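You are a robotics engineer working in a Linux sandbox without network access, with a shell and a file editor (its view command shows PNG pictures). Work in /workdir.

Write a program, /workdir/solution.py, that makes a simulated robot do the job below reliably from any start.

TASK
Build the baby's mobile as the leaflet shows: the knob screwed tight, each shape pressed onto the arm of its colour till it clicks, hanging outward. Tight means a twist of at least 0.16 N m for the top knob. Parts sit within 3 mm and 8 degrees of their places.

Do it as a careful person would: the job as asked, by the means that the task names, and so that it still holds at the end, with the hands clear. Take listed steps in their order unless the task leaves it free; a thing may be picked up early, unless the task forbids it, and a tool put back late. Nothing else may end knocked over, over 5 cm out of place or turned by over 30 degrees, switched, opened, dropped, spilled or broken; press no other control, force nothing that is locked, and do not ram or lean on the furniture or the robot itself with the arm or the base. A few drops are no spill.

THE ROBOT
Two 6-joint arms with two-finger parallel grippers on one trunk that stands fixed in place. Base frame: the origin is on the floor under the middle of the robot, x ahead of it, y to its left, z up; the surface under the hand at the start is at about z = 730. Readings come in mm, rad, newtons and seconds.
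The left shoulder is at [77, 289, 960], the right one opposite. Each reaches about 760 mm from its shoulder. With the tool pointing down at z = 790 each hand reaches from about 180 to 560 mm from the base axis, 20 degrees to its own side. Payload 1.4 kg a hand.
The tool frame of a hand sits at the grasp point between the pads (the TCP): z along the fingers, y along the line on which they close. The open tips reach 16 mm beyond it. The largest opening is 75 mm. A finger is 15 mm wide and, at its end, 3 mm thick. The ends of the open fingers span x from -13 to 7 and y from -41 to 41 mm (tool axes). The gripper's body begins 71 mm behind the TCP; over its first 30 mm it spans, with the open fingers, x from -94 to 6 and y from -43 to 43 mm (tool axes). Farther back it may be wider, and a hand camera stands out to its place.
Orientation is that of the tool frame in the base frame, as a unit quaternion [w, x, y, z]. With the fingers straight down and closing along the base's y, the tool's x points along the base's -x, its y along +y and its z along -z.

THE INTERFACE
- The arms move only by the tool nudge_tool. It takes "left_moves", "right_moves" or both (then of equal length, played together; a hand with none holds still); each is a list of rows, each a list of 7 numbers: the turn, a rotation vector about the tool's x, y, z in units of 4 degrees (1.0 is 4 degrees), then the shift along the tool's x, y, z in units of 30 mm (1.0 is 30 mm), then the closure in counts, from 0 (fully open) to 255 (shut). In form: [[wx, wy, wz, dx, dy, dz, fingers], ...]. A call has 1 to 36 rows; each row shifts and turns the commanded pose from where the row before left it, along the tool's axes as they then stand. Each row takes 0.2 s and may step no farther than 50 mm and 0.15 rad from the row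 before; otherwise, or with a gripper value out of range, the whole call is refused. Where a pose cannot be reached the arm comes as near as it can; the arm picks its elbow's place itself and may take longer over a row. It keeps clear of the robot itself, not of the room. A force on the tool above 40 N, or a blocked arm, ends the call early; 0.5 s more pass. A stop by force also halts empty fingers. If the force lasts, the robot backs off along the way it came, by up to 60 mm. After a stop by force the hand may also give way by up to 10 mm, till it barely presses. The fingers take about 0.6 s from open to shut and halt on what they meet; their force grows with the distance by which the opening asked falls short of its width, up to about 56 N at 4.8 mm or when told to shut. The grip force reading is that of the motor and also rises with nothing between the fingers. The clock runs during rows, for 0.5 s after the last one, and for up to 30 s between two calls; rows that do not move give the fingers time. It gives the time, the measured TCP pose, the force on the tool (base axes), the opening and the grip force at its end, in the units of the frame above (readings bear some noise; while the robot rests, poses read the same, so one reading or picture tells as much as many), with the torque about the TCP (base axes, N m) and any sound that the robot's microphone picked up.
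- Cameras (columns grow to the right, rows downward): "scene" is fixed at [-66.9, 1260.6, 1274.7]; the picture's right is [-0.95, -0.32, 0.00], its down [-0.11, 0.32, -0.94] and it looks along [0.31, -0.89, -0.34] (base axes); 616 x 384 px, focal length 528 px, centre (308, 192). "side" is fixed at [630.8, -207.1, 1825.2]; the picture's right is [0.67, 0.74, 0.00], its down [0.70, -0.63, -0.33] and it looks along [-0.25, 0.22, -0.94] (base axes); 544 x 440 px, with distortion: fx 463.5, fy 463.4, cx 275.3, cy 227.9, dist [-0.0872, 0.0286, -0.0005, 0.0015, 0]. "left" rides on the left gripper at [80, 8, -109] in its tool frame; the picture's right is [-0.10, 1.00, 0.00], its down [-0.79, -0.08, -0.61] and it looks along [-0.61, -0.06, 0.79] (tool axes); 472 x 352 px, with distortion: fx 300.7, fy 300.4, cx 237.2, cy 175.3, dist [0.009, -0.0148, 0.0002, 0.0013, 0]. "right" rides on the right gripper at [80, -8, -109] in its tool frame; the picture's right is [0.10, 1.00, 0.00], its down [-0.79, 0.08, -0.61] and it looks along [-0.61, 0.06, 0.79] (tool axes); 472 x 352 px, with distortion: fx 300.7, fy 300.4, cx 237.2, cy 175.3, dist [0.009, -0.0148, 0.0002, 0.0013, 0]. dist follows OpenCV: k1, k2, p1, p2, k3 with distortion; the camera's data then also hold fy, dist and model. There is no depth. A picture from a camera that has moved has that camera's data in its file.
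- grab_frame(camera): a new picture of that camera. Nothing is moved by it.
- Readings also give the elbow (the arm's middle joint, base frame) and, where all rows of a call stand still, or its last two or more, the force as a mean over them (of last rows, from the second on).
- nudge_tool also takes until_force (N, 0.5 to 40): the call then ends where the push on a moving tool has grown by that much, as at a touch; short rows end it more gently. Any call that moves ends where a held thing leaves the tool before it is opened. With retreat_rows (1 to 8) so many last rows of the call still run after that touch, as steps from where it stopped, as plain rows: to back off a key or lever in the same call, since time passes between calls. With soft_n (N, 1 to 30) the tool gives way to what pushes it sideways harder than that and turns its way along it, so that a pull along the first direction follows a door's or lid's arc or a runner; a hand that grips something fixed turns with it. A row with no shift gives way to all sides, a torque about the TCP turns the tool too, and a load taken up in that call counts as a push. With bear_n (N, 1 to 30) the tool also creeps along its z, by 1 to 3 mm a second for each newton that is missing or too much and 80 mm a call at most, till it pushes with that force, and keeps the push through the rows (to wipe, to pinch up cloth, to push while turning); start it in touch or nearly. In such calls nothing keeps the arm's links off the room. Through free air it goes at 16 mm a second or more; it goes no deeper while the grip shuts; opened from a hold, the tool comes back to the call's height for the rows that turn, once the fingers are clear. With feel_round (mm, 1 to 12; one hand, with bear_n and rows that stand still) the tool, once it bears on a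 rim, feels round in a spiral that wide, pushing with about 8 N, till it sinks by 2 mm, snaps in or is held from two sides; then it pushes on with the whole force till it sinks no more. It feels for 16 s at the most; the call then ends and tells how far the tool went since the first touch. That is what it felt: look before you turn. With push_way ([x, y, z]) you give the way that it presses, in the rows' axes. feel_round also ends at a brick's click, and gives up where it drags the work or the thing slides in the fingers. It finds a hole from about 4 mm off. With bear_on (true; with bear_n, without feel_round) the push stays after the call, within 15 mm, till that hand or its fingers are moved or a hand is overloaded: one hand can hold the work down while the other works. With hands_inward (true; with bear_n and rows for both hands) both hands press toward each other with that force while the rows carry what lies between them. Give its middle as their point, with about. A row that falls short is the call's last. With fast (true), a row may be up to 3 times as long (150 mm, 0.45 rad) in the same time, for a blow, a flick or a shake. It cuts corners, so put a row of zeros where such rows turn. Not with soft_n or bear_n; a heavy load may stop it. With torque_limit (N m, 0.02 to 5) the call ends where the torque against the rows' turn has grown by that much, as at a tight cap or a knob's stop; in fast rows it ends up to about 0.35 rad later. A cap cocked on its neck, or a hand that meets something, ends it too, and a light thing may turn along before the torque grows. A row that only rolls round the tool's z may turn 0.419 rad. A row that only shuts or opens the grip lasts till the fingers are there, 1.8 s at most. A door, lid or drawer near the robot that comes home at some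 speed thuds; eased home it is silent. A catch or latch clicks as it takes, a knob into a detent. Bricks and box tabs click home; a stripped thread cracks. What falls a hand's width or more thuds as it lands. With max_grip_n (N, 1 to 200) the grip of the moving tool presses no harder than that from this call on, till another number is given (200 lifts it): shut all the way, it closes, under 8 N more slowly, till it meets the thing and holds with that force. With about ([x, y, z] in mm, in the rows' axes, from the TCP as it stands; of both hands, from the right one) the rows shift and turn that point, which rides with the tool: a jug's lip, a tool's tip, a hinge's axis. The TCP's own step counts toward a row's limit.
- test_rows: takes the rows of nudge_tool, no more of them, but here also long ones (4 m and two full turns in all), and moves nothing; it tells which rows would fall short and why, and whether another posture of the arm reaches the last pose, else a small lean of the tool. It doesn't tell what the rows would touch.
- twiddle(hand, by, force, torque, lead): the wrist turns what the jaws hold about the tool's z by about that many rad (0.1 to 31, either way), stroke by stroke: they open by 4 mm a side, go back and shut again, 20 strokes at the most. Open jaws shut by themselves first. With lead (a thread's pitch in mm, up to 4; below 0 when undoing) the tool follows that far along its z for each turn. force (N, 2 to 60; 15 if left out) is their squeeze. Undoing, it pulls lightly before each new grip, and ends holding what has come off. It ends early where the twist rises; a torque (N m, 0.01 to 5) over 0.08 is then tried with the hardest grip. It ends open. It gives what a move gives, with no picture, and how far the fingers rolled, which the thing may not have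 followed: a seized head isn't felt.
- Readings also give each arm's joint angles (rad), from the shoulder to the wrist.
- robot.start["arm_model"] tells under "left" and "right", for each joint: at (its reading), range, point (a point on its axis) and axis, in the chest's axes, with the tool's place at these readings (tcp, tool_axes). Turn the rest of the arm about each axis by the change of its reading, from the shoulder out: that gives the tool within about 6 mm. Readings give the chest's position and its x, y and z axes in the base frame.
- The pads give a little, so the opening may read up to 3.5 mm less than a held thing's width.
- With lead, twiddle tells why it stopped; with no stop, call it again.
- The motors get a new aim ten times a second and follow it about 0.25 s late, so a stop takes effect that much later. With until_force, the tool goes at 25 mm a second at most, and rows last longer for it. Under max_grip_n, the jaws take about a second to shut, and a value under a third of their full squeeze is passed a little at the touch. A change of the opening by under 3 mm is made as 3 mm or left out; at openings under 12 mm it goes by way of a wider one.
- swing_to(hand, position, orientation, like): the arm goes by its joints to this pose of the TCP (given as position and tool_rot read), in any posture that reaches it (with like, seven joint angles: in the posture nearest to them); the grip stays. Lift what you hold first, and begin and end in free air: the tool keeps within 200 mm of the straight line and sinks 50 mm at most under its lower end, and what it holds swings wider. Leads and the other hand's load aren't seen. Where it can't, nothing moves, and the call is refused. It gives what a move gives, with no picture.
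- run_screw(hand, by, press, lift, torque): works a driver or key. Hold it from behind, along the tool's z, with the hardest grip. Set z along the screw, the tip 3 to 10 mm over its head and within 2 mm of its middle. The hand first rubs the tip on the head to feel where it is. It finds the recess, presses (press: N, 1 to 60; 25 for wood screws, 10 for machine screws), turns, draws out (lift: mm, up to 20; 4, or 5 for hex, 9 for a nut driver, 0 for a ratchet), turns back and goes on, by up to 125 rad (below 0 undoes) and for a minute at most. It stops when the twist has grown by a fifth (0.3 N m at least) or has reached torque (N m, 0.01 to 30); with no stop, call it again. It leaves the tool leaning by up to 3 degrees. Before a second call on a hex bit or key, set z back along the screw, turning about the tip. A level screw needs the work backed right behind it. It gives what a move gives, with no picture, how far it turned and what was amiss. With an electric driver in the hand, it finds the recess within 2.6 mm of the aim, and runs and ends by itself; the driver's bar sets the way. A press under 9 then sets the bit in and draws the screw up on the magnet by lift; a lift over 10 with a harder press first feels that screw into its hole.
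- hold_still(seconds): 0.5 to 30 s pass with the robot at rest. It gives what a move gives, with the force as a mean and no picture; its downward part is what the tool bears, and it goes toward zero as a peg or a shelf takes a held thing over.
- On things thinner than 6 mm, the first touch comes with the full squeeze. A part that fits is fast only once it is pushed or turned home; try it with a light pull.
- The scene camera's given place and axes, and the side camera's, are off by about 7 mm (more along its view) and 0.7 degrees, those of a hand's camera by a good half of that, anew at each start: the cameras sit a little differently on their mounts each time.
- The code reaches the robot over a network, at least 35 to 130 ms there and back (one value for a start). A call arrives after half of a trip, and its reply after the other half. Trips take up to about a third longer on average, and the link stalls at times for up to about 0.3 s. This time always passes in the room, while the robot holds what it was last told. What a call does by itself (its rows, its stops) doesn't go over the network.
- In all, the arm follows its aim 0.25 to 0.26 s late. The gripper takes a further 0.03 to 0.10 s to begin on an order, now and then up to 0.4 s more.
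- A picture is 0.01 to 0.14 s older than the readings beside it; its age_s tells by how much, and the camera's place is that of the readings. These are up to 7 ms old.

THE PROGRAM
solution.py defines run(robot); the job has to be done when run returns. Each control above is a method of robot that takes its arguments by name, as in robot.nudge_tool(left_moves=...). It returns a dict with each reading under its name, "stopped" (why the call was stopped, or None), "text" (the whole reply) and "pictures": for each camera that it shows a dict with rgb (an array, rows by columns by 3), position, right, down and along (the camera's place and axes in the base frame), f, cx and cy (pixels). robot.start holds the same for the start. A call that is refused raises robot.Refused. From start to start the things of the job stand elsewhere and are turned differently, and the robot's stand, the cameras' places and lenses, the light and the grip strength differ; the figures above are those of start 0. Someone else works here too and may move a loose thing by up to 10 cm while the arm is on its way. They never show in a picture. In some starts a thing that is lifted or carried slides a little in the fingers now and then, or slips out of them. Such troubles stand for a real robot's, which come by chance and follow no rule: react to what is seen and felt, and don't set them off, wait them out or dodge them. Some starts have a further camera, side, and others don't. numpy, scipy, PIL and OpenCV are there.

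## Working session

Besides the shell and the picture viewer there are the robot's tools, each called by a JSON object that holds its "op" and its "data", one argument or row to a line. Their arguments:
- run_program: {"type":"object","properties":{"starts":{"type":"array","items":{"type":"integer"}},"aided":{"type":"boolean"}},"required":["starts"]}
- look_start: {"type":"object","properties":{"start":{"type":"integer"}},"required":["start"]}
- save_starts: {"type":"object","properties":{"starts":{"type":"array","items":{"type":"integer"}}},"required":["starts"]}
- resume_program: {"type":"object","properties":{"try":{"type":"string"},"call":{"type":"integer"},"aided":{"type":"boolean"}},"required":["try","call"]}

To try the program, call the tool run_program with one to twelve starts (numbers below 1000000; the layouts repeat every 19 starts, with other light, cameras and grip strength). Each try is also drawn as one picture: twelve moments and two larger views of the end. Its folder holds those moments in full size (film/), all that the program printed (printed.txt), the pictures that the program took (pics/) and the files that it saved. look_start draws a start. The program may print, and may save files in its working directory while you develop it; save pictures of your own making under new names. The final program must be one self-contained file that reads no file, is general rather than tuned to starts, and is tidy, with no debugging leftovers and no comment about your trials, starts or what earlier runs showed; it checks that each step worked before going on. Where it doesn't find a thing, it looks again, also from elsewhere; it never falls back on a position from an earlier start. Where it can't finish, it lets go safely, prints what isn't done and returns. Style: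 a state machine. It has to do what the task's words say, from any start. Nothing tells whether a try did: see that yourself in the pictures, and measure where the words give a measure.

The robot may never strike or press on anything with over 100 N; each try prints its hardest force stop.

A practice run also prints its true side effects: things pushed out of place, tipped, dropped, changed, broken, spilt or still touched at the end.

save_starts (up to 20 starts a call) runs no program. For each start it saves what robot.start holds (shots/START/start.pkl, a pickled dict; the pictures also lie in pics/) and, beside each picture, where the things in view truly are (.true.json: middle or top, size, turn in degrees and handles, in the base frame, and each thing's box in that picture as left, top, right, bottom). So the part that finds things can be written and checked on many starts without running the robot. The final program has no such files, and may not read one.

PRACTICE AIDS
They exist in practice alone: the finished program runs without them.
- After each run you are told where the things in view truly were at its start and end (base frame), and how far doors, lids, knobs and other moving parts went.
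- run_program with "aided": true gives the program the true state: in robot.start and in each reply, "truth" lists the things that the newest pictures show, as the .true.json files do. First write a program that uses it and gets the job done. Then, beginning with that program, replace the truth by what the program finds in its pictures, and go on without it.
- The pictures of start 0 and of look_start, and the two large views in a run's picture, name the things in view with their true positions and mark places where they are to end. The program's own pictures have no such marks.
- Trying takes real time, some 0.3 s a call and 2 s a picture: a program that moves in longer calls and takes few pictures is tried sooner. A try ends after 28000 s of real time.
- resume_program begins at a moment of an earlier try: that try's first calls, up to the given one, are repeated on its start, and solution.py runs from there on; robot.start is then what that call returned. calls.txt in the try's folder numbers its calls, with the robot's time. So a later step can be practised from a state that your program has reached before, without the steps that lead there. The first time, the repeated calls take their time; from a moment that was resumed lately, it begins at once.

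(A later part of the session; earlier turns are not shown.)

```bash
cd /workdir; sed -n 1,300p src/e_vis.py
```

```text
# ---------------------------------------------------------------------------------------------------------------------
# Seeing

# Hue in degrees, saturation and least brightness of each colour; a later entry overrides an earlier one.
PALETTE = [("green", (63, 148), (0.12, 1), 0.04), ("wood", (21, 55), (0.28, 1), 0.25), ("white", (20, 89), (0, 0.28), 0.3),
           ("white", (-15, 345), (0, 0.12), 0.45), ("pink", (-15, 19), (0.15, 1), 0.2), ("red", (-15, 20), (0.6, 1), 0.12),
           ("orange", (20, 29), (0.46, 1), 0.3), ("orange", (20, 34.5), (0.7, 1), 0.22), ("yellow", (43.5, 62), (0.7, 1), 0.27),
           ("yellow", (43.5, 60), (0.45, 1), 0.6), ("teal", (149, 186), (0.26, 1), 0.08), ("blue", (186, 235), (0.16, 1), 0.08),
           ("purple", (250, 345), (0.15, 1), 0.08)]
FELT = np.array([52, 71, 42])  # its colour once a camera is balanced
LAST_ROW = 262  # farther down, a hand's camera sees little but its own gripper
SWELL = 0.3  # pixels
NEAREST, CLOSE, ODDNESS = 50.0, 400.0, 0.3
WOBBLE = adjoint(shift(z=15)) @ spread(0.15, 0.1, 0.7, 1.0) @ adjoint(shift(z=15)).T  # of the mast in its socket
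RANDOM = np.random.default_rng(1)

Outline = namedtuple("Outline", "points round normals outer colours lengths share")
Match = namedtuple("Match", "pose information gradient support filled clean surprise length share")


class Picture:
    """A picture without its lens's distortion, with a colour's number for each pixel."""

    def __init__(self, shot, balance):
        self.focal = np.array([shot["f"], shot.get("fy", shot["f"])])
        self.centre = np.array([shot["cx"], shot["cy"]]) - 0.5
        lens = np.array([[self.focal[0], 0, self.centre[0]], [0, self.focal[1], self.centre[1]], [0, 0, 1]])
        rgb = np.asarray(shot["rgb"], np.float32) / 255
        maps = cv2.initUndistortRectifyMap(lens, np.array(shot.get("dist", [0.0] * 5)), None, lens, rgb.shape[1::-1],
                                           cv2.CV_32FC1)
        self.rgb = cv2.remap(rgb, *maps, cv2.INTER_CUBIC, borderMode=cv2.BORDER_REPLICATE).clip(0, 1) * balance
        self.light = 255 * self.rgb
        self.size = np.array([rgb.shape[1], LAST_ROW])
        hue, saturation, value = cv2.split(cv2.cvtColor(cv2.GaussianBlur(self.rgb, (0, 0), 0.7), cv2.COLOR_RGB2HSV))
        hue = (hue + 15) % 360 - 15
        self.vivid = (saturation > 0.68) & (value > 0.2) & (hue > 32)
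        self.labels = np.zeros(hue.shape, np.uint8)
        for colour, (hue0, hue1), (saturation0, saturation1), least in PALETTE:
            fits = (hue >= hue0) & (hue < hue1) & (saturation >= saturation0) & (saturation <= saturation1)
            self.labels[fits & (value > least)] = COLOURS.index(colour)
        self.blurs = {}

    def pixels(self, points):
        return points[..., :2] / np.maximum(points[..., 2:], 1e-3) * self.focal + self.centre

    def rays(self, pixels):
        flat = (np.atleast_2d(pixels) - self.centre) / self.focal
        return np.column_stack([flat, np.ones(len(flat))])

    def shows(self, pixels, border=3):
        return ((pixels > border) & (pixels < self.size - 1 - border)).all(-1)

    def share_of(self, colours, pixels, blur):
        """How much there is of each colour round the pixel that goes with it; pixels is (tries, colours, 2)."""
        shares = np.zeros(pixels.shape[:2], np.float32)
        for colour in np.unique(colours):
            if (colour, blur) not in self.blurs:
                self.blurs[colour, blur] = cv2.GaussianBlur((self.labels == colour).astype(np.float32), (0, 0), blur)
            at = np.ascontiguousarray(pixels[:, colours == colour], np.float32)
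            shares[:, colours == colour] = cv2.remap(self.blurs[colour, blur], at, None, cv2.INTER_LINEAR,
                                                     borderMode=cv2.BORDER_REPLICATE)
        return shares

    def project(self, outline, pose):
        """The outline's pixels, and how they move with a twist of the pose."""
        seen = carried(pose, outline.points)
        by_point = np.concatenate([np.tile(np.eye(2), (len(seen), 1, 1)), -(seen[:, :2] / seen[:, 2:])[:, :, None]], 2)
        by_shift = by_point * (self.focal / seen[:, 2:])[:, :, None] @ pose[:3, :3]
        slopes = np.concatenate([by_shift, np.cross(outline.points[:, None], by_shift)], 2)
        slopes[outline.round, :, 5] = 0
        return self.pixels(seen), slopes

    def outline(self, model, pose, screens):
        """The samples of the model's edges that show in the picture; screens are meshes that may hide them."""
        seen = carried(pose, model.points)
        facing = np.einsum("nki,ni->nk", model.normals[model.sides], inverse(pose)[:3, 3] - model.points) > 0
        outer = facing[:, 0] != facing[:, 1]
        keep = np.flatnonzero((outer | (model.sharp & facing[:, 0])) & (seen[:, 2] > NEAREST))
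        keep = keep[first_hit(seen[keep, :2] / seen[keep, 2:], carried(pose, model.verts), model.faces) > seen[keep, 2] - 0.3]
        whole = max(1, outer[keep].sum())
        keep = keep[self.shows(self.pixels(seen[keep]))]
        for screen in screens:
            keep = keep[first_hit(seen[keep, :2] / seen[keep, 2:], *screen) > seen[keep, 2] - 1.0]
        along = self.pixels(seen[keep] + model.steps[keep] @ pose[:3, :3].T) - self.pixels(seen[keep])
        lengths = norm(along, axis=1) + 1e-9
        normals = along[:, ::-1] * (1, -1) / lengths[:, None] * np.where(facing[keep, 0], -1, 1)[:, None]
        colours = model.colours[np.where(facing[keep, 0], model.sides[keep, 0], model.sides[keep, 1])]
        return Outline(model.points[keep], model.round[keep], normals, outer[keep], colours, np.minimum(lengths, 6),
                       outer[keep].sum() / whole)

    def edges(self, outline, pixels, reach):
        """For each sample, how far along its normal the likeliest edge lies, and that edge's contrast."""
        steps = np.arange(-np.ceil(2.5 * reach + 3), np.ceil(2.5 * reach + 3) + 0.1, 0.5)
        at = (pixels[:, None] + outline.normals[:, None] * steps[:, None]).astype(np.float32)
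        aside = (0.8 * outline.normals[:, None, ::-1] * (1, -1)).astype(np.float32)
        profile = sum(cv2.remap(self.light, at + k * aside, None, cv2.INTER_CUBIC, borderMode=cv2.BORDER_REPLICATE)
                      for k in (-1, 0, 1)) / 3
        contrast = norm(profile[:, 4:] - profile[:, 2:-2], axis=2)[:, :-2]
        contrast = np.pad(contrast, ((0, 0), (3, 3)))
        own = self.share_of(outline.colours, at.transpose(1, 0, 2), 0.6).T
        agreement = (0.3 + np.roll(own, 3, 1)) * (1.3 - np.roll(own, -3, 1))
        peaks = (contrast > np.roll(contrast, 1, 1)) & (contrast >= np.roll(contrast, -1, 1))
        score = peaks * np.sqrt(contrast) * np.exp(-0.5 * (steps / (1.3 * reach)) ** 2)
        best = (score * np.where(outline.outer[:, None], agreement, 1))[:, 4:-4].argmax(1) + 4
        before, top, after = (contrast[np.arange(len(best)), best + k] for k in (-1, 0, 1))
        offset = steps[best] + (0.25 * (before - after) / np.minimum(before - 2 * top + after, -1e-6)).clip(-0.5, 0.5)
        return offset, top * peaks[np.arange(len(best)), best]

    def search(self, model, pose, cov, screens):
        """Brings the model's silhouette roughly over the patch of its colours, within what cov allows."""
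        guess, stiffness, reach = pose, np.linalg.inv(cov), None
        for blur in (16, 8, 4, 4, 2, 2):
            outline = self.outline(model, guess, screens)
            pick = np.flatnonzero(outline.outer)
            pick = pick[::len(pick) // 70 + 1]
            if len(pick) < 6:
                break
            pixels, slopes = (part[pick] for part in self.project(outline, guess))
            motion = np.einsum("nki,nkj->ij", slopes, slopes) / (2 * len(pick))
            if np.trace(motion @ cov) < (0.8 * blur) ** 2:
                continue
            scatter = 1.7 * cov if reach is None else np.linalg.inv(stiffness + motion / reach ** 2)
            tries = RANDOM.standard_normal((500, 6)) @ np.linalg.cholesky(scatter).T * RANDOM.uniform(0.2, 1.2, (500, 1))
            tries[0] = 0
            at, step = pixels + np.einsum("nki,ti->tnk", slopes, tries), outline.normals[pick] * blur
            colours = outline.colours[pick]
            score = (self.share_of(colours, at - step, blur) - self.share_of(colours, at + step, blur)).mean(1)
            away = tries + between(pose, guess)
            score = 30 * score / max(score.max(), 0.02) - 0.5 * np.einsum("ti,ij,tj->t", away, stiffness, away)
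            guess, reach = guess @ untwist(tries[np.argsort(score)[-4:]].mean(0)), 0.8 * blur
        return guess

    def match(self, model, pose, cov, screens):
        """Fits the model's edges to the picture's, from a pose with this covariance. None if too little of it shows."""
        cov = cov + spread(0.02, 0.02, 0.01, 0.01)
        guess, stiffness = self.search(model, pose, cov, screens), np.linalg.inv(cov)
        for reach in (2.5, 1.8, 1.2, 0.9, 0.8):
            if reach in (2.5, 1.2):
                outline = self.outline(model, guess, screens)
                if outline.lengths[outline.outer].sum() < 30:
                    return None
            pixels, slopes = self.project(outline, guess)
            offset, contrast = self.edges(outline, pixels, reach)
            slopes = np.einsum("nk,nki->ni", outline.normals, slopes)
            trust = outline.lengths * np.clip((contrast - 2.5) / 12, 0, 1) * np.where(outline.outer, 1, 0.5 / reach)
            trust /= 0.35 ** 2 * max(6, trust.sum() / 35)
            away, step, swell = between(pose, guess), np.zeros(6), 0.0
            for scale in (1.0, 0.6, 0.45):
                weights = trust / (1 + ((offset - slopes @ step - swell * outline.outer) / (scale * reach)) ** 2)
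                # Blur swells or shrinks the whole silhouette alike, which must not be taken for a change of distance.
                swelling = weights * outline.outer / (weights @ outline.outer + 1 / SWELL ** 2)
                weighted = slopes * weights[:, None] - np.outer(swelling, (weights * outline.outer) @ slopes)
                information = weighted.T @ slopes
                step = np.linalg.solve(information + stiffness, weighted.T @ offset - stiffness @ away)
                swell = swelling @ (offset - slopes @ step)
            guess, offset = guess @ untwist(step), offset - slopes @ step
        counted = outline.lengths * outline.outer * (outline.colours != COLOURS.index("steel"))
        inside, outside = self.share_of(outline.colours, pixels + np.multiply.outer((-1.8, 2.5), outline.normals), 0.6)
        support, filled, clean = (counted @ value / max(counted.sum(), 1) for value in
                                  ((np.abs(offset) < 0.9) & (contrast > 4), inside > 0.35, outside < 0.5))
        away = between(pose, guess)
        return Match(guess, information, -weighted.T @ offset, support, filled, clean,
                     away @ stiffness @ away, counted.sum(), outline.share)

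    def slip(self, model, pose, screens):
        """A twist along the model's slide with which its few telling edges fit clearly better, or None."""
        outline, slide = self.outline(model, pose, screens), np.array(model.slide, float)
        motion = self.project(outline, pose)[1] @ slide
        weights = outline.lengths * (np.sum(motion * outline.normals, 1) / (norm(motion, axis=1) + 1e-9)) ** 2
        telling = weights > 0.25 * outline.lengths
        if weights[telling].sum() < 8:
            return None
        parts = np.linspace(-1, 1, 121)
        at = np.array([self.pixels(carried(pose @ untwist(part * slide), outline.points[telling])) for part in parts])
        normals, colours = outline.normals[telling], outline.colours[telling]
        inner, outer = (cv2.remap(self.light, (at + k * normals).astype(np.float32), None, cv2.INTER_LINEAR,
                                  borderMode=cv2.BORDER_REPLICATE) for k in (-0.8, 0.8))
        parted = self.share_of(colours, at - 1.8 * normals, 0.6) * (1 - self.share_of(colours, at + 2.2 * normals, 0.6))
        evidence = np.clip((norm(inner - outer, axis=2) - 4) / 30, 0, 1) * np.where(outline.outer[telling], 0.4 + parted, 0.5)
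        score = (evidence * self.shows(at)) @ weights[telling]
        best = score.argmax()
        clearly = score[best] > 1.5 * score[57:64].max() + 3 and score[best] > 0.35 * weights[telling].sum()
        return parts[best] * slide if clearly else None


def convincing(match, least=0.6):
    return (match is not None and match.surprise < 30 and match.support >= least
            and 2 * match.support + match.filled >= 3 * least and match.filled >= least - 0.35)


def merit(match):
    return 2 * match.support + match.filled + match.clean - 0.005 * match.surprise


def upright(mast):
    """The mast's pose on the foot once it stands straight in its socket."""
    return shift(z=BOSS_TOP - SOCKET_DEPTH) @ spin(UP, yaw_of(mast))


def lies_oddly(name, pose):
    """Whether a loose part is turned otherwise than it would be laid out."""
    if name in SHAPES:
        return pose[2, 0] ** 2 < 0.7 and pose[2, 2] < 0.9
    return {"mast": abs(pose[2, 2]) > 0.3, "disc": abs(pose[2, 2]) < 0.9}.get(name, pose[2, 2] < 0.9)


def rest_doubt(world, name, pose):
    """How sure the height and tilt are of a thing that has been found to lie at about this pose."""
    model, to_board = MODELS[name], inverse(world.pose("board")) @ pose
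    inside = (BOARD_HALF - np.abs(carried(to_board, np.vstack([model.mass_centre, model.shell]))[:, :2])).min(1)
    level = inside[0] > 12 or inside.max() < -8
    if name in SHAPES or not level:
        return spread(40, 5, 10, 0.5 if name == "knob" else 30, pose[2, :3])
    return spread(40, 0.5, 0.5, 0.5 if name == "knob" and abs(pose[2, 2]) > 0.9 else 30, pose[2, :3])


class Sight:
    """One picture of a hand's camera, and what it tells the world."""

    def __init__(self, world, side, shot):
        self.world, self.side, self.camera, self.picture = world, side, (side, "camera"), Picture(shot, world.balance[side])
        self.matches, self.missed, self.view = {}, {}, inverse(world.pose(self.camera))
        self.fingers = self.cover(side, self.gripper(side), self.gripper(side).faces)

    def gripper(self, side):
        return gripper_model(round(2 * self.world.opening[side]) / 2)

    def screens(self, name, pose):
        """The meshes, in the camera's frame, of all that may stand before a thing at this pose."""
        centre, radius = carried(pose, MODELS[name].middle), MODELS[name].radius
        others = [(other, MODELS[other]) for other in self.world.things() if other != name]
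        screens, view = [], inverse(self.world.pose(self.camera))
        for other, model in others + [(side, self.gripper(side)) for side in SIDES]:
            place = view @ self.world.pose(other)
            middle = carried(place, model.middle)
            angles = [np.arcsin(r / norm(c)) if r < norm(c) else np.pi for c, r in ((centre, radius), (middle, model.radius))]
            if np.arccos(np.clip(unit(centre) @ unit(middle), -1, 1)) < sum(angles) + 0.05:
                screens.append((carried(place, model.verts), model.faces))
        return screens

    def take(self, name, match):
        self.world.observe(self.camera, name, match.pose, match.information, match.gradient)
        self.matches[name] = match
        self.world.best_view[name] = max(self.world.best_view.get(name, 0), match.length * match.support)

    def unslip(self, name, match):
        """Moves a part along its slide if it fits better there, and gives the match to go on with."""
        model, world = MODELS[name], self.world
        slip = model.slide and self.picture.slip(model, match.pose, self.screens(name, match.pose))
        if slip is not None:
            to_ends = np.outer(model.slide, model.slide)
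            pose = match.pose @ untwist(slip)
            better = self.picture.match(model, pose, world.doubt(self.camera, name) + to_ends / 900, self.screens(name, pose))
            if convincing(better) and better.support > match.support:
                world.value[name] = world.value[name] @ untwist(slip)
                world.loosen(name, to_ends / 4)
                return better
        return match

    def calibrate_colours(self):
        """Balances the camera's colours on the board's felt."""
        blobs = self.blobs(self.picture.labels == COLOURS.index("green"), 1500)
        if blobs:
            felt = np.median(self.picture.light[blobs[0][:, 1], blobs[0][:, 0]], 0) / self.world.balance[self.side]
            self.world.balance[self.side] = ((FELT + 40) / (felt + 40)).astype(np.float32)

    def calibrate_mount(self):
        """Measures the camera's seat on the hand from the outline of the empty fingers."""
        match = self.picture.match(self.gripper(self.side), self.world.relative(self.camera, self.side),
                                   self.world.doubt(self.camera, self.side), [])
        if match is not None and match.support > 0.55 and match.surprise < 30:
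            self.take(self.side, match)

    def in_view(self, name):
        points = carried(self.world.relative(self.camera, name), MODELS[name].cloud[:150])
        return np.mean(self.picture.shows(self.picture.pixels(points)) & (points[:, 2] < 750))

    def compare(self, name, extra=0):
        pose = self.world.relative(self.camera, name)
        return self.picture.match(MODELS[name], pose, self.world.doubt(self.camera, name) + extra, self.screens(name, pose))

    def recapture(self, name, key, cov):
        """Seeks a thing near its place, supposing that an entry of the world's state has shifted as cov says."""
        slope = self.world.relative_slope(self.camera, name)[:, self.world.slot[key]]
        match = self.compare(name, slope @ cov @ slope.T)
        if not convincing(match, 0.7) or match.surprise > 16:
            return False
        self.world.loosen(key, cov)
        if self.world.loose(key):
            self.world.sure.discard(key)
        self.take(name, match)
        return True

    def suspects(self, name):
        """What may have shifted if a thing isn't quite at its place, and how far; the mildest first."""
        world = self.world
        root = world.root(name)
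        holder, up = world.parent[root], world.pose(root)[2, :3]
        if holder in SIDES:
            arm = [((holder, "slack"), spread(2, 2, 0.3, 0.3))] if holder != self.side else []
```

```bash
cd /workdir; sed -n 300,541p src/e_vis.py
```

```text
            arm = [((holder, "slack"), spread(2, 2, 0.3, 0.3))] if holder != self.side else []
            return arm + [(root, spread(1.5, 1.5, 2.5, 2.5)), (root, spread(5, 5, 12, 12))]
        if root == name and not world.children(name):
            return [(name, spread(8, 3, 8, 15, up))]
        slides = [(root, spread(2, 0, 0, 2)), (root, spread(8, 0, 0, 12))]
        if name == root:
            return slides
        return [("mast", WOBBLE), (name, spread(1.5, 3, 3, 6)), slides[0], ("mast", 9 * WOBBLE), slides[1]]

    def realign(self):
        """Seeks the board supposing that less is known of the arm's errors than the world holds."""
        trial = copy.deepcopy(self.world)
        trial.distrust(self.side)
        pose = trial.relative(self.camera, "board")
        match = self.picture.match(MODELS["board"], pose, trial.doubt(self.camera, "board"), self.screens("board", pose))
        if convincing(match, 0.72) and match.length > 250:
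            self.world.distrust(self.side)
            self.take("board", match)

    def on_plane(self, pixels, z):
        camera = self.world.pose(self.camera)
        rays = self.picture.rays(pixels) @ camera[:3, :3].T
        return camera[:3, 3] + rays * ((z - camera[2, 3]) / np.minimum(rays[:, 2], -1e-3))[:, None]

    def cover(self, key, model, faces):
        """The pixels that these faces of a model cover."""
        mask = np.zeros(self.picture.labels.shape, np.uint8)
        corners = carried(self.world.relative(self.camera, key), model.verts)[faces]
        for triangle in self.picture.pixels(corners[corners[:, :, 2].min(1) > 25]).round().astype(np.int32):
            cv2.fillConvexPoly(mask, triangle, 1)
        return mask > 0

    def patches(self, colour, but=None):
        """The patches of a colour that no known thing but one accounts for: pixels, middle and area of each."""
        mask = (self.picture.labels == colour) & ~self.fingers
        for name in self.world.things():
            model = MODELS[name]
            if name != but and colour in model.colours and mask.any() and self.in_view(name) > 0:
                mask &= ~self.cover(name, model, model.faces[model.colours == colour])
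        mask = cv2.morphologyEx(mask[:LAST_ROW].astype(np.uint8), cv2.MORPH_OPEN, np.ones((3, 3), np.uint8))
        count, numbers, stats, centres = cv2.connectedComponentsWithStats(mask)
        for k in np.flatnonzero(stats[1:, cv2.CC_STAT_AREA] >= 60) + 1:
            middle = self.on_plane(centres[k], BOARD_Z + 8)[0]
            depth = carried(inverse(self.world.pose(self.camera)), middle)[2]
            if depth < 640 and 150 < middle[0] < 860 and abs(middle[1]) < 800:
                area = stats[k, cv2.CC_STAT_AREA] * (depth / self.picture.focal[0]) ** 2
                yield np.argwhere(numbers == k)[:, ::-1], middle, area

    def guesses(self, name, patch):
        """Resting poses in which the thing would cover this patch, the best first: score, oddness and pose of each."""
        model, view = MODELS[name], inverse(self.world.pose(self.camera))
        cloud, colours = model.cloud[:220], model.colours[model.cloud_faces[:220]]
        own = colours == model.main_colour
        anchor, spots = cloud[own].mean(0), patch[::len(patch) // 50 + 1]
        near = 1 + 2 * np.sqrt(len(patch) / own.sum())
        posts = carried(self.world.pose("board"), np.array([(x, y, POST_HEIGHT + 1) for x, y in POSTS]))
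        tries = []
        for rest in model.rests():
            height = carried(rest, anchor)[2]
            ground = self.world.ground(self.on_plane(patch.mean(0), BOARD_Z + height))[0]
            middle = self.on_plane(patch.mean(0), ground + height)[0]
            lying = frame(-anchor @ rest[:3, :3].T, rest[:3, :3])
            yaws = range(0, model.yaw_period if abs(rest[2, 2]) > 0.99 else 360, 10)
            tries.append((lies_oddly(name, rest), [frame(middle) @ spin(UP, yaw) @ lying for yaw in yaws]))
        if name in SHAPES:
            middle = self.on_plane(patch.mean(0), posts[0, 2] + anchor[2])[0]
            tries += [(False, [frame(post) @ spin(UP, yaw) @ spin(LEFT, 5) for yaw in range(0, 360, 10)])
                      for post in posts if norm((post - middle)[:2]) < 55]
        found = []
        for odd, poses in tries:
            pixels = np.array([self.picture.pixels(carried(view @ pose, cloud)) for pose in poses])
            columns, rows = np.clip(pixels, 0, self.picture.size - 1).astype(int).transpose(2, 0, 1)
            shown = self.picture.shows(pixels) & ~self.fingers[rows, columns]
            inside = np.sum(self.picture.share_of(colours, pixels, 1) * shown, 1) / (0.7 * shown.sum(1) + 0.3 * len(cloud))
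            gaps = np.array([cKDTree(each[own]).query(spots)[0] for each in pixels])
            score = inside * np.exp(-(gaps / near) ** 2).mean(1)
            peaks = np.flatnonzero((score >= np.roll(score, 1)) & (score >= np.roll(score, -1)))
            found += [(score[k] - 0.03 * odd, odd, poses[k]) for k in peaks[np.argsort(-score[peaks])[:2]]]
        return sorted(found, key=lambda guess: -guess[0])

    def find(self, name, to_beat=0.0):
        """Seeks a loose part anywhere in the picture, and enters it in the world if it is there.

        That it lies in an odd way, or far off the board, is believed only from close by.
        """
        model, view, best = MODELS[name], inverse(self.world.pose(self.camera)), None
        least, most = PATCH_AREAS[kind(name)]
        for patch, middle, area in self.patches(model.main_colour, name):
            if 0.3 * least < area < most and name not in self.world:
                self.world.hints[name].append(middle)
            close = norm(carried(view, middle)) < CLOSE
            guesses = self.guesses(name, patch) if least < area < most and (close or off_edge(self.world, middle) > -140) else []
            guesses = [guess for guess in guesses if close or not guess[1]]
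            for score, odd, pose in guesses[:5]:
                if score < max(0.3, 0.75 * guesses[0][0]):
                    break
                cov = spread(4, 7, 10 if name in SHAPES else 4, 12 if model.yaw_period < 360 else 8, pose[2, :3])
                match = self.picture.match(model, view @ pose, cov, self.screens(name, view @ pose))
                if convincing(match, 0.78) and match.share > 0.6 and match.clean > 0.6:
                    if merit(match) - ODDNESS * odd > to_beat:
                        to_beat, best = merit(match) - ODDNESS * odd, (pose, match)
        if best is not None:
            pose, match = best
            self.world.add(name, None, pose, rest_doubt(self.world, name, pose))
            self.take(name, match)
            better = self.unslip(name, match)
            if better is not match:
                self.take(name, better)
        return best is not None

    def blobs(self, mask, least):
        """The pixels of each large patch of a mask, the largest first."""
        mask = cv2.morphologyEx((mask & ~self.fingers)[:LAST_ROW].astype(np.uint8), cv2.MORPH_OPEN, np.ones((3, 3), np.uint8))
        count, numbers, stats, _ = cv2.connectedComponentsWithStats(mask)
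        sizes = stats[1:, cv2.CC_STAT_AREA]
        return [np.argwhere(numbers == k + 1)[:, ::-1] for k in np.argsort(-sizes) if sizes[k] >= least]

    def felt(self):
        """Points of the board's felt."""
        blobs = self.blobs(self.picture.labels == COLOURS.index("green"), 1500)
        points = self.on_plane(np.concatenate(blobs + [np.zeros((0, 2))])[::5], BOARD_Z)
        return points[(points[:, 0] > 120) & (points[:, 0] < 800) & (np.abs(points[:, 1]) < 800)]

    def whiteness(self, points):
        """For points of the room: 1 where the picture is white, -1 where it has another colour, 0 where it can't tell."""
        pixels = self.picture.pixels(carried(self.view, points))
        columns, rows = np.moveaxis(np.clip(pixels, 0, self.picture.size - 1).astype(int), -1, 0)
        told = self.picture.shows(pixels) & ~self.fingers[rows, columns]
        return told * np.where(self.picture.labels[rows, columns] == COLOURS.index("white"), 1, -1)

    def note_clutter(self):
        """Takes each large vivid patch beside the board for a heap that the arms have to keep off."""
        for blob in self.blobs(self.picture.vivid, 1200):
            points = self.on_plane(blob, TABLE_Z + 45)
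            (x, y), radius = cv2.minEnclosingCircle(points[:, :2].astype(np.float32))
            centre = np.array([x, y, TABLE_Z])
            known = any(norm(centre - other) < 60 for other in self.world.clutter)
            if 60 < radius < 190 and x > 300 and self.world.ground(centre) == TABLE_Z and not known:
                self.world.clutter.append(centre)

    def follow(self, name):
        """Refines a known thing's pose, and seeks it again if it has moved. Notes it as missed if it ought to show."""
        world, match = self.world, self.compare(name) if self.in_view(name) > 0.08 else None
        if match is None:
            return
        loose = world.loose(name)
        if convincing(match):
            doubtful = loose and match.support < 0.85 and match.share > 0.7 and match.length > 0.8 * world.best_view[name]
            if not (doubtful and self.find(name, merit(match) + 0.15)):
                self.take(name, match if world.children(name) else self.unslip(name, match))
        elif name == "board":
            self.realign()
        elif name in PARTS and match.share > 0.25 and match.length > 70:
            if not (loose and self.find(name)) and not any(self.recapture(name, *each) for each in self.suspects(name)):
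                self.missed[name] = match

    def review(self):
        """Becomes sure of the loose parts that show well from close by, once no other way of lying fits them better."""
        for name in [name for name in self.matches if self.world.loose(name) and name not in self.world.sure]:
            if norm(carried(self.view, self.world.middle(name))) < CLOSE and self.matches[name].share > 0.7:
                self.find(name, merit(self.matches[name]) + 0.08 - ODDNESS * lies_oddly(name, self.world.pose(name)))
                if self.matches[name].support > 0.72:
                    self.world.sure.add(name)

    def find_mobile(self, reach):
        """Seeks the mobile by the colours of its arms, all round its axis and this far aside. Tells whether they show."""
        world, arms = self.world, [arm for arm in ARMS if self.world.built_in(arm)]
        if not arms:
            return "foot" in self.matches or self.find("foot")
        points = np.concatenate([carried(world.relative("foot", arm), MODELS[arm].cloud[:60]) for arm in arms])
        colours = np.concatenate([MODELS[arm].colours[MODELS[arm].cloud_faces[:60]] for arm in arms])
        foot, bars = world.relative(self.camera, "foot"), colours != COLOURS.index("wood")
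        flat = points[bars, 0] + 1j * points[bars, 1]
        best, scatter = np.zeros(3), np.array([reach, reach, np.pi])
        for blur in (12, 6, 3):
            tries = np.vstack([np.zeros(3), best + scatter * RANDOM.uniform(-1, 1, (6000 if blur > 6 else 1500, 3))])
            moved = flat * np.exp(1j * tries[:, 2:]) + tries[:, :1] + 1j * tries[:, 1:2]
            pixels = self.picture.pixels(carried(foot, np.stack([moved.real, moved.imag, 0 * moved.real + points[bars, 2]], -1)))
            score = np.sum(self.picture.share_of(colours[bars], pixels, blur) * self.picture.shows(pixels), 1)
            best, scatter = tries[score.argmax()], np.array([blur, blur, blur / 60]) * 1.5
        if score.max() < 0.05 * len(flat):
            return False
        stayed = score[0] > 0.9 * score.max()
        if not stayed:
            world.value["foot"] = world.value["foot"] @ frame((*best[:2], 0), best[2] * UP)
        world.loosen("foot", spread(0.5, 0, 0, 1) if stayed else spread(5, 0, 0, 4))
        return True

    def follow_all(self, names):
        """Follows these things, the board and the surest first."""
        for name in sorted(names, key=lambda name: (name != "board", np.trace(self.world.doubt(self.camera, name)))):
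            self.follow(name)

    def mobile_fit(self):
        """The lengths of the mobile's outline that fit the picture, and that don't."""
        return [sum(notes[name].length for name in self.world.mobile() if name in notes) for notes in (self.matches, self.missed)]

    def confirms(self):
        """Whether the picture shows the mobile as the world has it."""
        fitting, missing = self.mobile_fit()
        return any(name in self.matches for name in self.world.mobile()[1:]) and fitting > 3 * missing + 200

    def regain(self):
        """Seeks the mobile anew, with its mast upright. If that fails, the world stays as it was, but isn't sure of it."""
        world, names = self.world, self.world.mobile()
        before = copy.deepcopy((world.__dict__, self.matches, self.missed))
        world.reset("mast", upright(world.value["mast"]), 9 * WOBBLE)
        self.find_mobile(110)
        for name in names:
            self.matches.pop(name, None)
            self.missed.pop(name, None)
        self.follow_all(names)
        log('regain', self.mobile_fit())
        if not self.confirms():
            world.__dict__, self.matches, self.missed = before
            world.sure.discard("foot")

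    def study(self):
        """Follows all known things, and seeks the parts that aren't known."""
        world = self.world
        self.follow_all(world.things())
        for name, match in self.missed.items():
            if world.loose(name) and match.filled < 0.35 and match.support < 0.6 and match.share > 0.45:
                world.forget(name)
        fitting, missing = self.mobile_fit()
        if world.built_in("mast") and missing > 0.7 * fitting + 100:
            self.regain()
        if self.confirms():
            world.sure.add("foot")
        self.view = inverse(world.pose(self.camera))
        for name in PARTS:
            if name not in world:
                self.find(name)
            if name in self.matches and world.loose(name) and not (name in SHAPES and world.pose(name)[2, 2] > 0.9):
                world.touch_ground(name)


# The least and the most that each kind of part shows of its main colour, in square mm.
PATCH_AREAS = {"foot": (6000, 24000), "mast": (1500, 9000), "disc": (350, 3600), "arm": (500, 3600), "knob": (300, 1500),
               "shape": (250, 4500)}
```

```bash
cd /workdir; cat src/d_est.py src/h_look.py
```

```text
# ---------------------------------------------------------------------------------------------------------------------
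# What is known: a Kalman filter over the things' poses and the arms' errors

BASE_ERROR = np.diag(np.array([14, 4, 6, 0.3 * DEGREE, 0.5 * DEGREE, 0.3 * DEGREE]) ** 2)
JOINT_ERROR = np.diag((np.array([0.7, 0.9, 1.2, 2.3, 2.3, 2.3]) * DEGREE) ** 2)
SLACK = spread(0.7, 0.7, 0.14, 0.14)
PLAY = spread(0.2, 0.2, 0.05, 0.05)


class World:
    """Each entry of the state has six numbers: a twist on a pose, or an amount for each joint of an arm.

    A thing's pose is kept relative to its parent: None for the room, a side for a hand, or another thing. An arm's
    true pose follows from its readings by the errors of its base, its joints' offsets, their sag under weight and a
    slack that stands for all the rest and is forgotten as the arm moves on.
    """

    def __init__(self):
        errors = [(side, error) for side in SIDES for error in ("base", "offset", "sag", "slack", "camera")]
        self.slot = {key: slice(6 * k, 6 * k + 6) for k, key in enumerate(errors + list(MODELS))}
        self.cov = np.zeros((6 * len(self.slot),) * 2)
        self.value, self.parent, self.joints, self.opening = {}, {}, {}, {}
        self.clutter, self.best_view, self.balance = [], {}, dict.fromkeys(SIDES, np.ones(3, np.float32))
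        self.hints = {name: [] for name in PARTS}  # where a part that isn't known may be
        self.sure = set()  # the parts that have had a close look since they were last moved
        for side in SIDES:
            self.reset((side, "base"), frame((0, 0, -2.5), LEFT * -0.7 * DEGREE), BASE_ERROR)
            self.reset((side, "offset"), np.zeros(6), JOINT_ERROR)
            self.reset((side, "sag"), np.array([0, 0.03, 0.06, 0.5, 1.1, 0]) * DEGREE,
                       np.diag((np.array([0, 0.04, 0.1, 0.4, 0.5, 0]) * DEGREE) ** 2))
            self.reset((side, "slack"), np.eye(4), SLACK)
            self.reset((side, "camera"), camera_mount(side), spread(2.6, 5, 0.3, 0.3))
            self.parent[side, "camera"] = side

    def __contains__(self, name):
        return name in self.parent

    def things(self):
        return [name for name in MODELS if name in self]

    def children(self, parent):
        return [name for name in self.things() if self.parent[name] == parent]

    def loose(self, name):
        """Whether a part is known to lie or hang about by itself."""
        return name in PARTS and name in self and self.parent[name] is None and not self.children(name)

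    def mobile(self):
        """The foot and all that is built on it."""
        return [name for name in self.things() if self.root(name) == "foot"]

    def built_in(self, name):
        return name in self and self.parent[name] in MODELS

    def middle(self, name):
        return carried(self.pose(name), MODELS[name].middle)

    def root(self, name):
        """The thing that this one is built on, or itself."""
        return self.root(self.parent[name]) if self.parent[name] in MODELS else name

    def reset(self, key, value, cov):
        slot = self.slot[key]
        self.value[key] = value
        self.cov[slot], self.cov[:, slot] = 0, 0
        self.cov[slot, slot] = cov

    def add(self, name, parent, pose, cov):
        self.parent[name], self.best_view[name], self.hints[name] = parent, 0, []
        self.sure.discard(name)
        self.reset(name, pose, cov)

    def forget(self, name):
        for child in self.children(name):
            self.forget(child)
        if name in self:
            self.hints[name] = [np.append(self.pose(name)[:2, 3], BOARD_Z)] * 3
            self.sure.discard(name)
            del self.parent[name]

    def loosen(self, key, cov):
        self.cov[self.slot[key], self.slot[key]] += cov

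    def distrust(self, side):
        self.loosen((side, "base"), 0.2 * BASE_ERROR)
        self.loosen((side, "offset"), 0.2 * JOINT_ERROR)

    def read(self, side, joints, opening):
        """Takes in an arm's new readings."""
        travel = norm(joints - self.joints.get(side, joints))
        self.joints[side], self.opening[side] = joints, opening
        if travel > 0.002:
            key, kept = (side, "slack"), np.exp(-travel / 0.7)
            self.value[key] = untwist(kept * twist(self.value[key]))
            self.cov[self.slot[key]] *= kept
            self.cov[:, self.slot[key]] *= kept
            self.loosen(key, (1 - kept ** 2) * SLACK + min(1.0, travel / 0.03) * PLAY)

    def base(self, side):
        return frame(SHOULDERS[side]) @ self.value[side, "base"] @ frame(-SHOULDERS[side])

    def bend(self, side, joints):
        return self.value[side, "offset"] + self.value[side, "sag"] * weight_torques(side, joints)

    def joints_for(self, side, pose):
        """The readings at which the tool truly has this pose."""
        true = arm_joints(side, inverse(self.base(side)) @ pose @ inverse(self.value[side, "slack"]))
        return true - self.bend(side, true - self.value[side, "offset"])

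    def rough_joints(self, side, poses):
        """As joints_for, for an array of poses and to within a degree."""
        return arm_joints(side, inverse(self.base(side)) @ poses) - self.bend(side, self.joints[side])

    def chain(self, side, joints):
        """Where the joints and the tool truly are at these readings."""
        base = self.base(side)
        points, axes, tool = arm_chain(side, joints + self.bend(side, joints))
        return carried(base, points), axes @ base[:3, :3].T, base @ tool @ self.value[side, "slack"]

    def pose(self, key):
        if key is None:
            return np.eye(4)
        if key in SIDES:
            return self.chain(key, self.joints[key])[2]
        return self.pose(self.parent[key]) @ self.value[key]

    def relative(self, viewer, key):
        return inverse(self.pose(viewer)) @ self.pose(key)

    def slope(self, key):
        """How the pose of a thing, a tool or a camera changes with the state, as a twist in its own frame."""
        slope = np.zeros((6, len(self.cov)))
        if key in SIDES:
            points, axes, tool = self.chain(key, self.joints[key])
            by_joint = adjoint(inverse(tool)) @ np.hstack([np.cross(points, axes), axes]).T
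            slope[:, self.slot[key, "base"]] = adjoint(inverse(tool) @ self.base(key) @ frame(SHOULDERS[key]))
            slope[:, self.slot[key, "offset"]] = by_joint
            slope[:, self.slot[key, "sag"]] = by_joint * weight_torques(key, self.joints[key])
            slope[:, self.slot[key, "slack"]] = np.eye(6)
        elif key is not None:
            slope = adjoint(inverse(self.value[key])) @ self.slope(self.parent[key])
            slope[:, self.slot[key]] = np.eye(6)
        return slope

    def relative_slope(self, viewer, key):
        return self.slope(key) - adjoint(self.relative(key, viewer)) @ self.slope(viewer)

    def doubt(self, viewer, key):
        """The covariance of one pose as seen from another."""
        slope = self.relative_slope(viewer, key)
        return slope @ self.cov @ slope.T

    def attach(self, name, parent, cov):
        """From now on the thing moves with another parent; cov tells how far it may have shifted in the change."""
        slope, pose, slot = self.relative_slope(parent, name), self.relative(parent, name), self.slot[name]
        self.cov[slot] = slope @ self.cov
        self.cov[:, slot] = self.cov @ slope.T
        self.parent[name], self.value[name] = parent, pose
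        self.sure.discard(name)
        self.loosen(name, cov)

    def observe(self, viewer, key, pose, information, gradient=np.zeros(6)):
        """Takes in a measurement of one pose as seen from another: the Hessian and gradient of its cost near pose."""
        before, change = dict(self.value), np.zeros(len(self.cov))
        for _ in range(3):
            slope = self.relative_slope(viewer, key)
            reach = self.cov @ slope.T
            gain = reach @ np.linalg.inv(np.eye(6) + information @ slope @ reach)
            change = -gain @ (gradient + information @ (between(pose, self.relative(viewer, key)) - slope @ change))
            for entry, value in before.items():
                step = change[self.slot[entry]]
                self.value[entry] = value + step if value.ndim == 1 else value @ untwist(step)
        self.cov -= gain @ information @ reach.T
        self.cov = (self.cov + self.cov.T) / 2

    def rest(self, name):
        """Takes in that a thing stands level on the ground."""
        pose = self.pose(name)
        level = turned(pose, swing(pose[:3, 2], UP))
        level[2, 3] = self.ground(pose[:3, 3])
        self.observe(None, name, level, np.linalg.inv(spread(1000, 0.3, 0.15, 1000)))

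    def touch_ground(self, name):
        """Takes in that a thing that lies about neither sinks into the ground nor floats just over it."""
        for _ in range(2):
            pose, shell = self.pose(name), MODELS[name].shell
            points = carried(pose, shell)
            most, least = (points[:, 2] - self.ground(points, margin) for margin in (-4, 4))
            heights = most if most.min() < -1 else least if 2 < least.min() < 12 else None
            if heights is not None:
                slope = np.append(pose[2, :3], np.cross(shell[heights.argmin()], pose[2, :3]))
                self.observe(None, name, pose, np.outer(slope, slope), slope * heights.min())

    def ground(self, points, margin=0):
        """The height of the board, taken to be wider by a margin, or of the table under each point."""
        if "board" not in self:
            return np.full(points.shape[:-1], BOARD_Z)
        on_board = (np.abs(carried(inverse(self.value["board"]), points)[..., :2]) < BOARD_HALF + margin).all(-1)
        return np.where(on_board, BOARD_Z, TABLE_Z)


# ---------------------------------------------------------------------------------------------------------------------
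# Looking round

# Where the left hand's camera stands and what it looks at; the right hand's views are the mirror image.
OVERVIEW = (250, 300, 1130), (470, 300)
VIEWS = [((300, 200, 1080), (450, 30)), ((390, 230, 1040), (620, 150)), ((380, 380, 1050), (570, 470)),
         ((300, 390, 1060), (330, 430)), ((300, 250, 1060), (320, 210))]


def view_joints(world, side, eye, target):
    """The readings at which a hand's camera stands at the eye and has the target in the middle of its view."""
    eye, target = (np.array(point) * (1, SIDES[side], 1) for point in (eye, (*target, BOARD_Z)))
    along = unit(target - eye)
    right = unit(np.cross(UP, target - SHOULDERS[side]))
    right = unit(right - along * (right @ along))
    camera = frame(eye, np.stack([right, np.cross(along, right), along], 1)) @ spin(AHEAD, -10)
    return np.clip(world.joints_for(side, camera @ inverse(world.value[side, "camera"])), LOWEST + 0.05, HIGHEST - 0.05)


def find_board(world, sights):
    """Puts the board over the felt that the pictures show, with its posts at the end where they fit best."""
    points = np.concatenate([sight.felt() for sight in sights])
    if len(points) < 500:
        return False
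    corners = cv2.boxPoints(cv2.minAreaRect(points[:, :2].astype(np.float32))).astype(float)
    length = max(corners[1] - corners[0], corners[2] - corners[1], key=norm)
    best = 0, None
    for way in (length, -length):
        pose = frame((*corners.mean(0), BOARD_Z), UP * np.arctan2(way[1], way[0]))
        world.add("board", None, pose, spread(30, 0.01, 0.01, 3))
        matches = [sight.compare("board") for sight in sights]
        best = max(best, (sum(match.support * match.length for match in matches if convincing(match)), pose),
                   key=lambda entry: entry[0])
    world.forget("board")
    if best[1] is not None:
        world.add("board", None, best[1], spread(30, 0.01, 0.01, 3))
    return "board" in world


def find_leaflet(world, sights):
    """Puts the leaflet where the pictures are white on it and not white round it."""
    def sheet(ys, zs):
        return carried(LEAFLET_LEAN, np.array([(0, y, z) for y in ys for z in zs], float))

    inside = sheet((-203, -190, -100, 0, 100, 190, 203), (6, 30, 90, 160))
    outside = np.concatenate([sheet((-230, -217, 217, 230), (6, 30, 90, 160)), sheet(range(-200, 201, 100), (-8, -20))])
    best, scatter = np.array([680.0, 0, 0]), np.array([70, 150, 8 * DEGREE])
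    for _ in range(6):
        tries = best + scatter * RANDOM.standard_normal((700, 3))
        poses = np.array([frame((x, y, TABLE_Z), UP * yaw) for x, y, yaw in tries])
        on, off = (points @ poses[:, :3, :3].transpose(0, 2, 1) + poses[:, None, :3, 3] for points in (inside, outside))
        score = sum(sight.whiteness(on).sum(1) - (sight.whiteness(off) > 0).sum(1) for sight in sights)
        best, scatter = tries[np.argsort(score)[-4:]].mean(0), scatter / 2
    if score.max() > 25:
        world.add("leaflet", None, frame((*best[:2], TABLE_Z), UP * best[2]), spread(3, 0.5, 0.5, 1))
```

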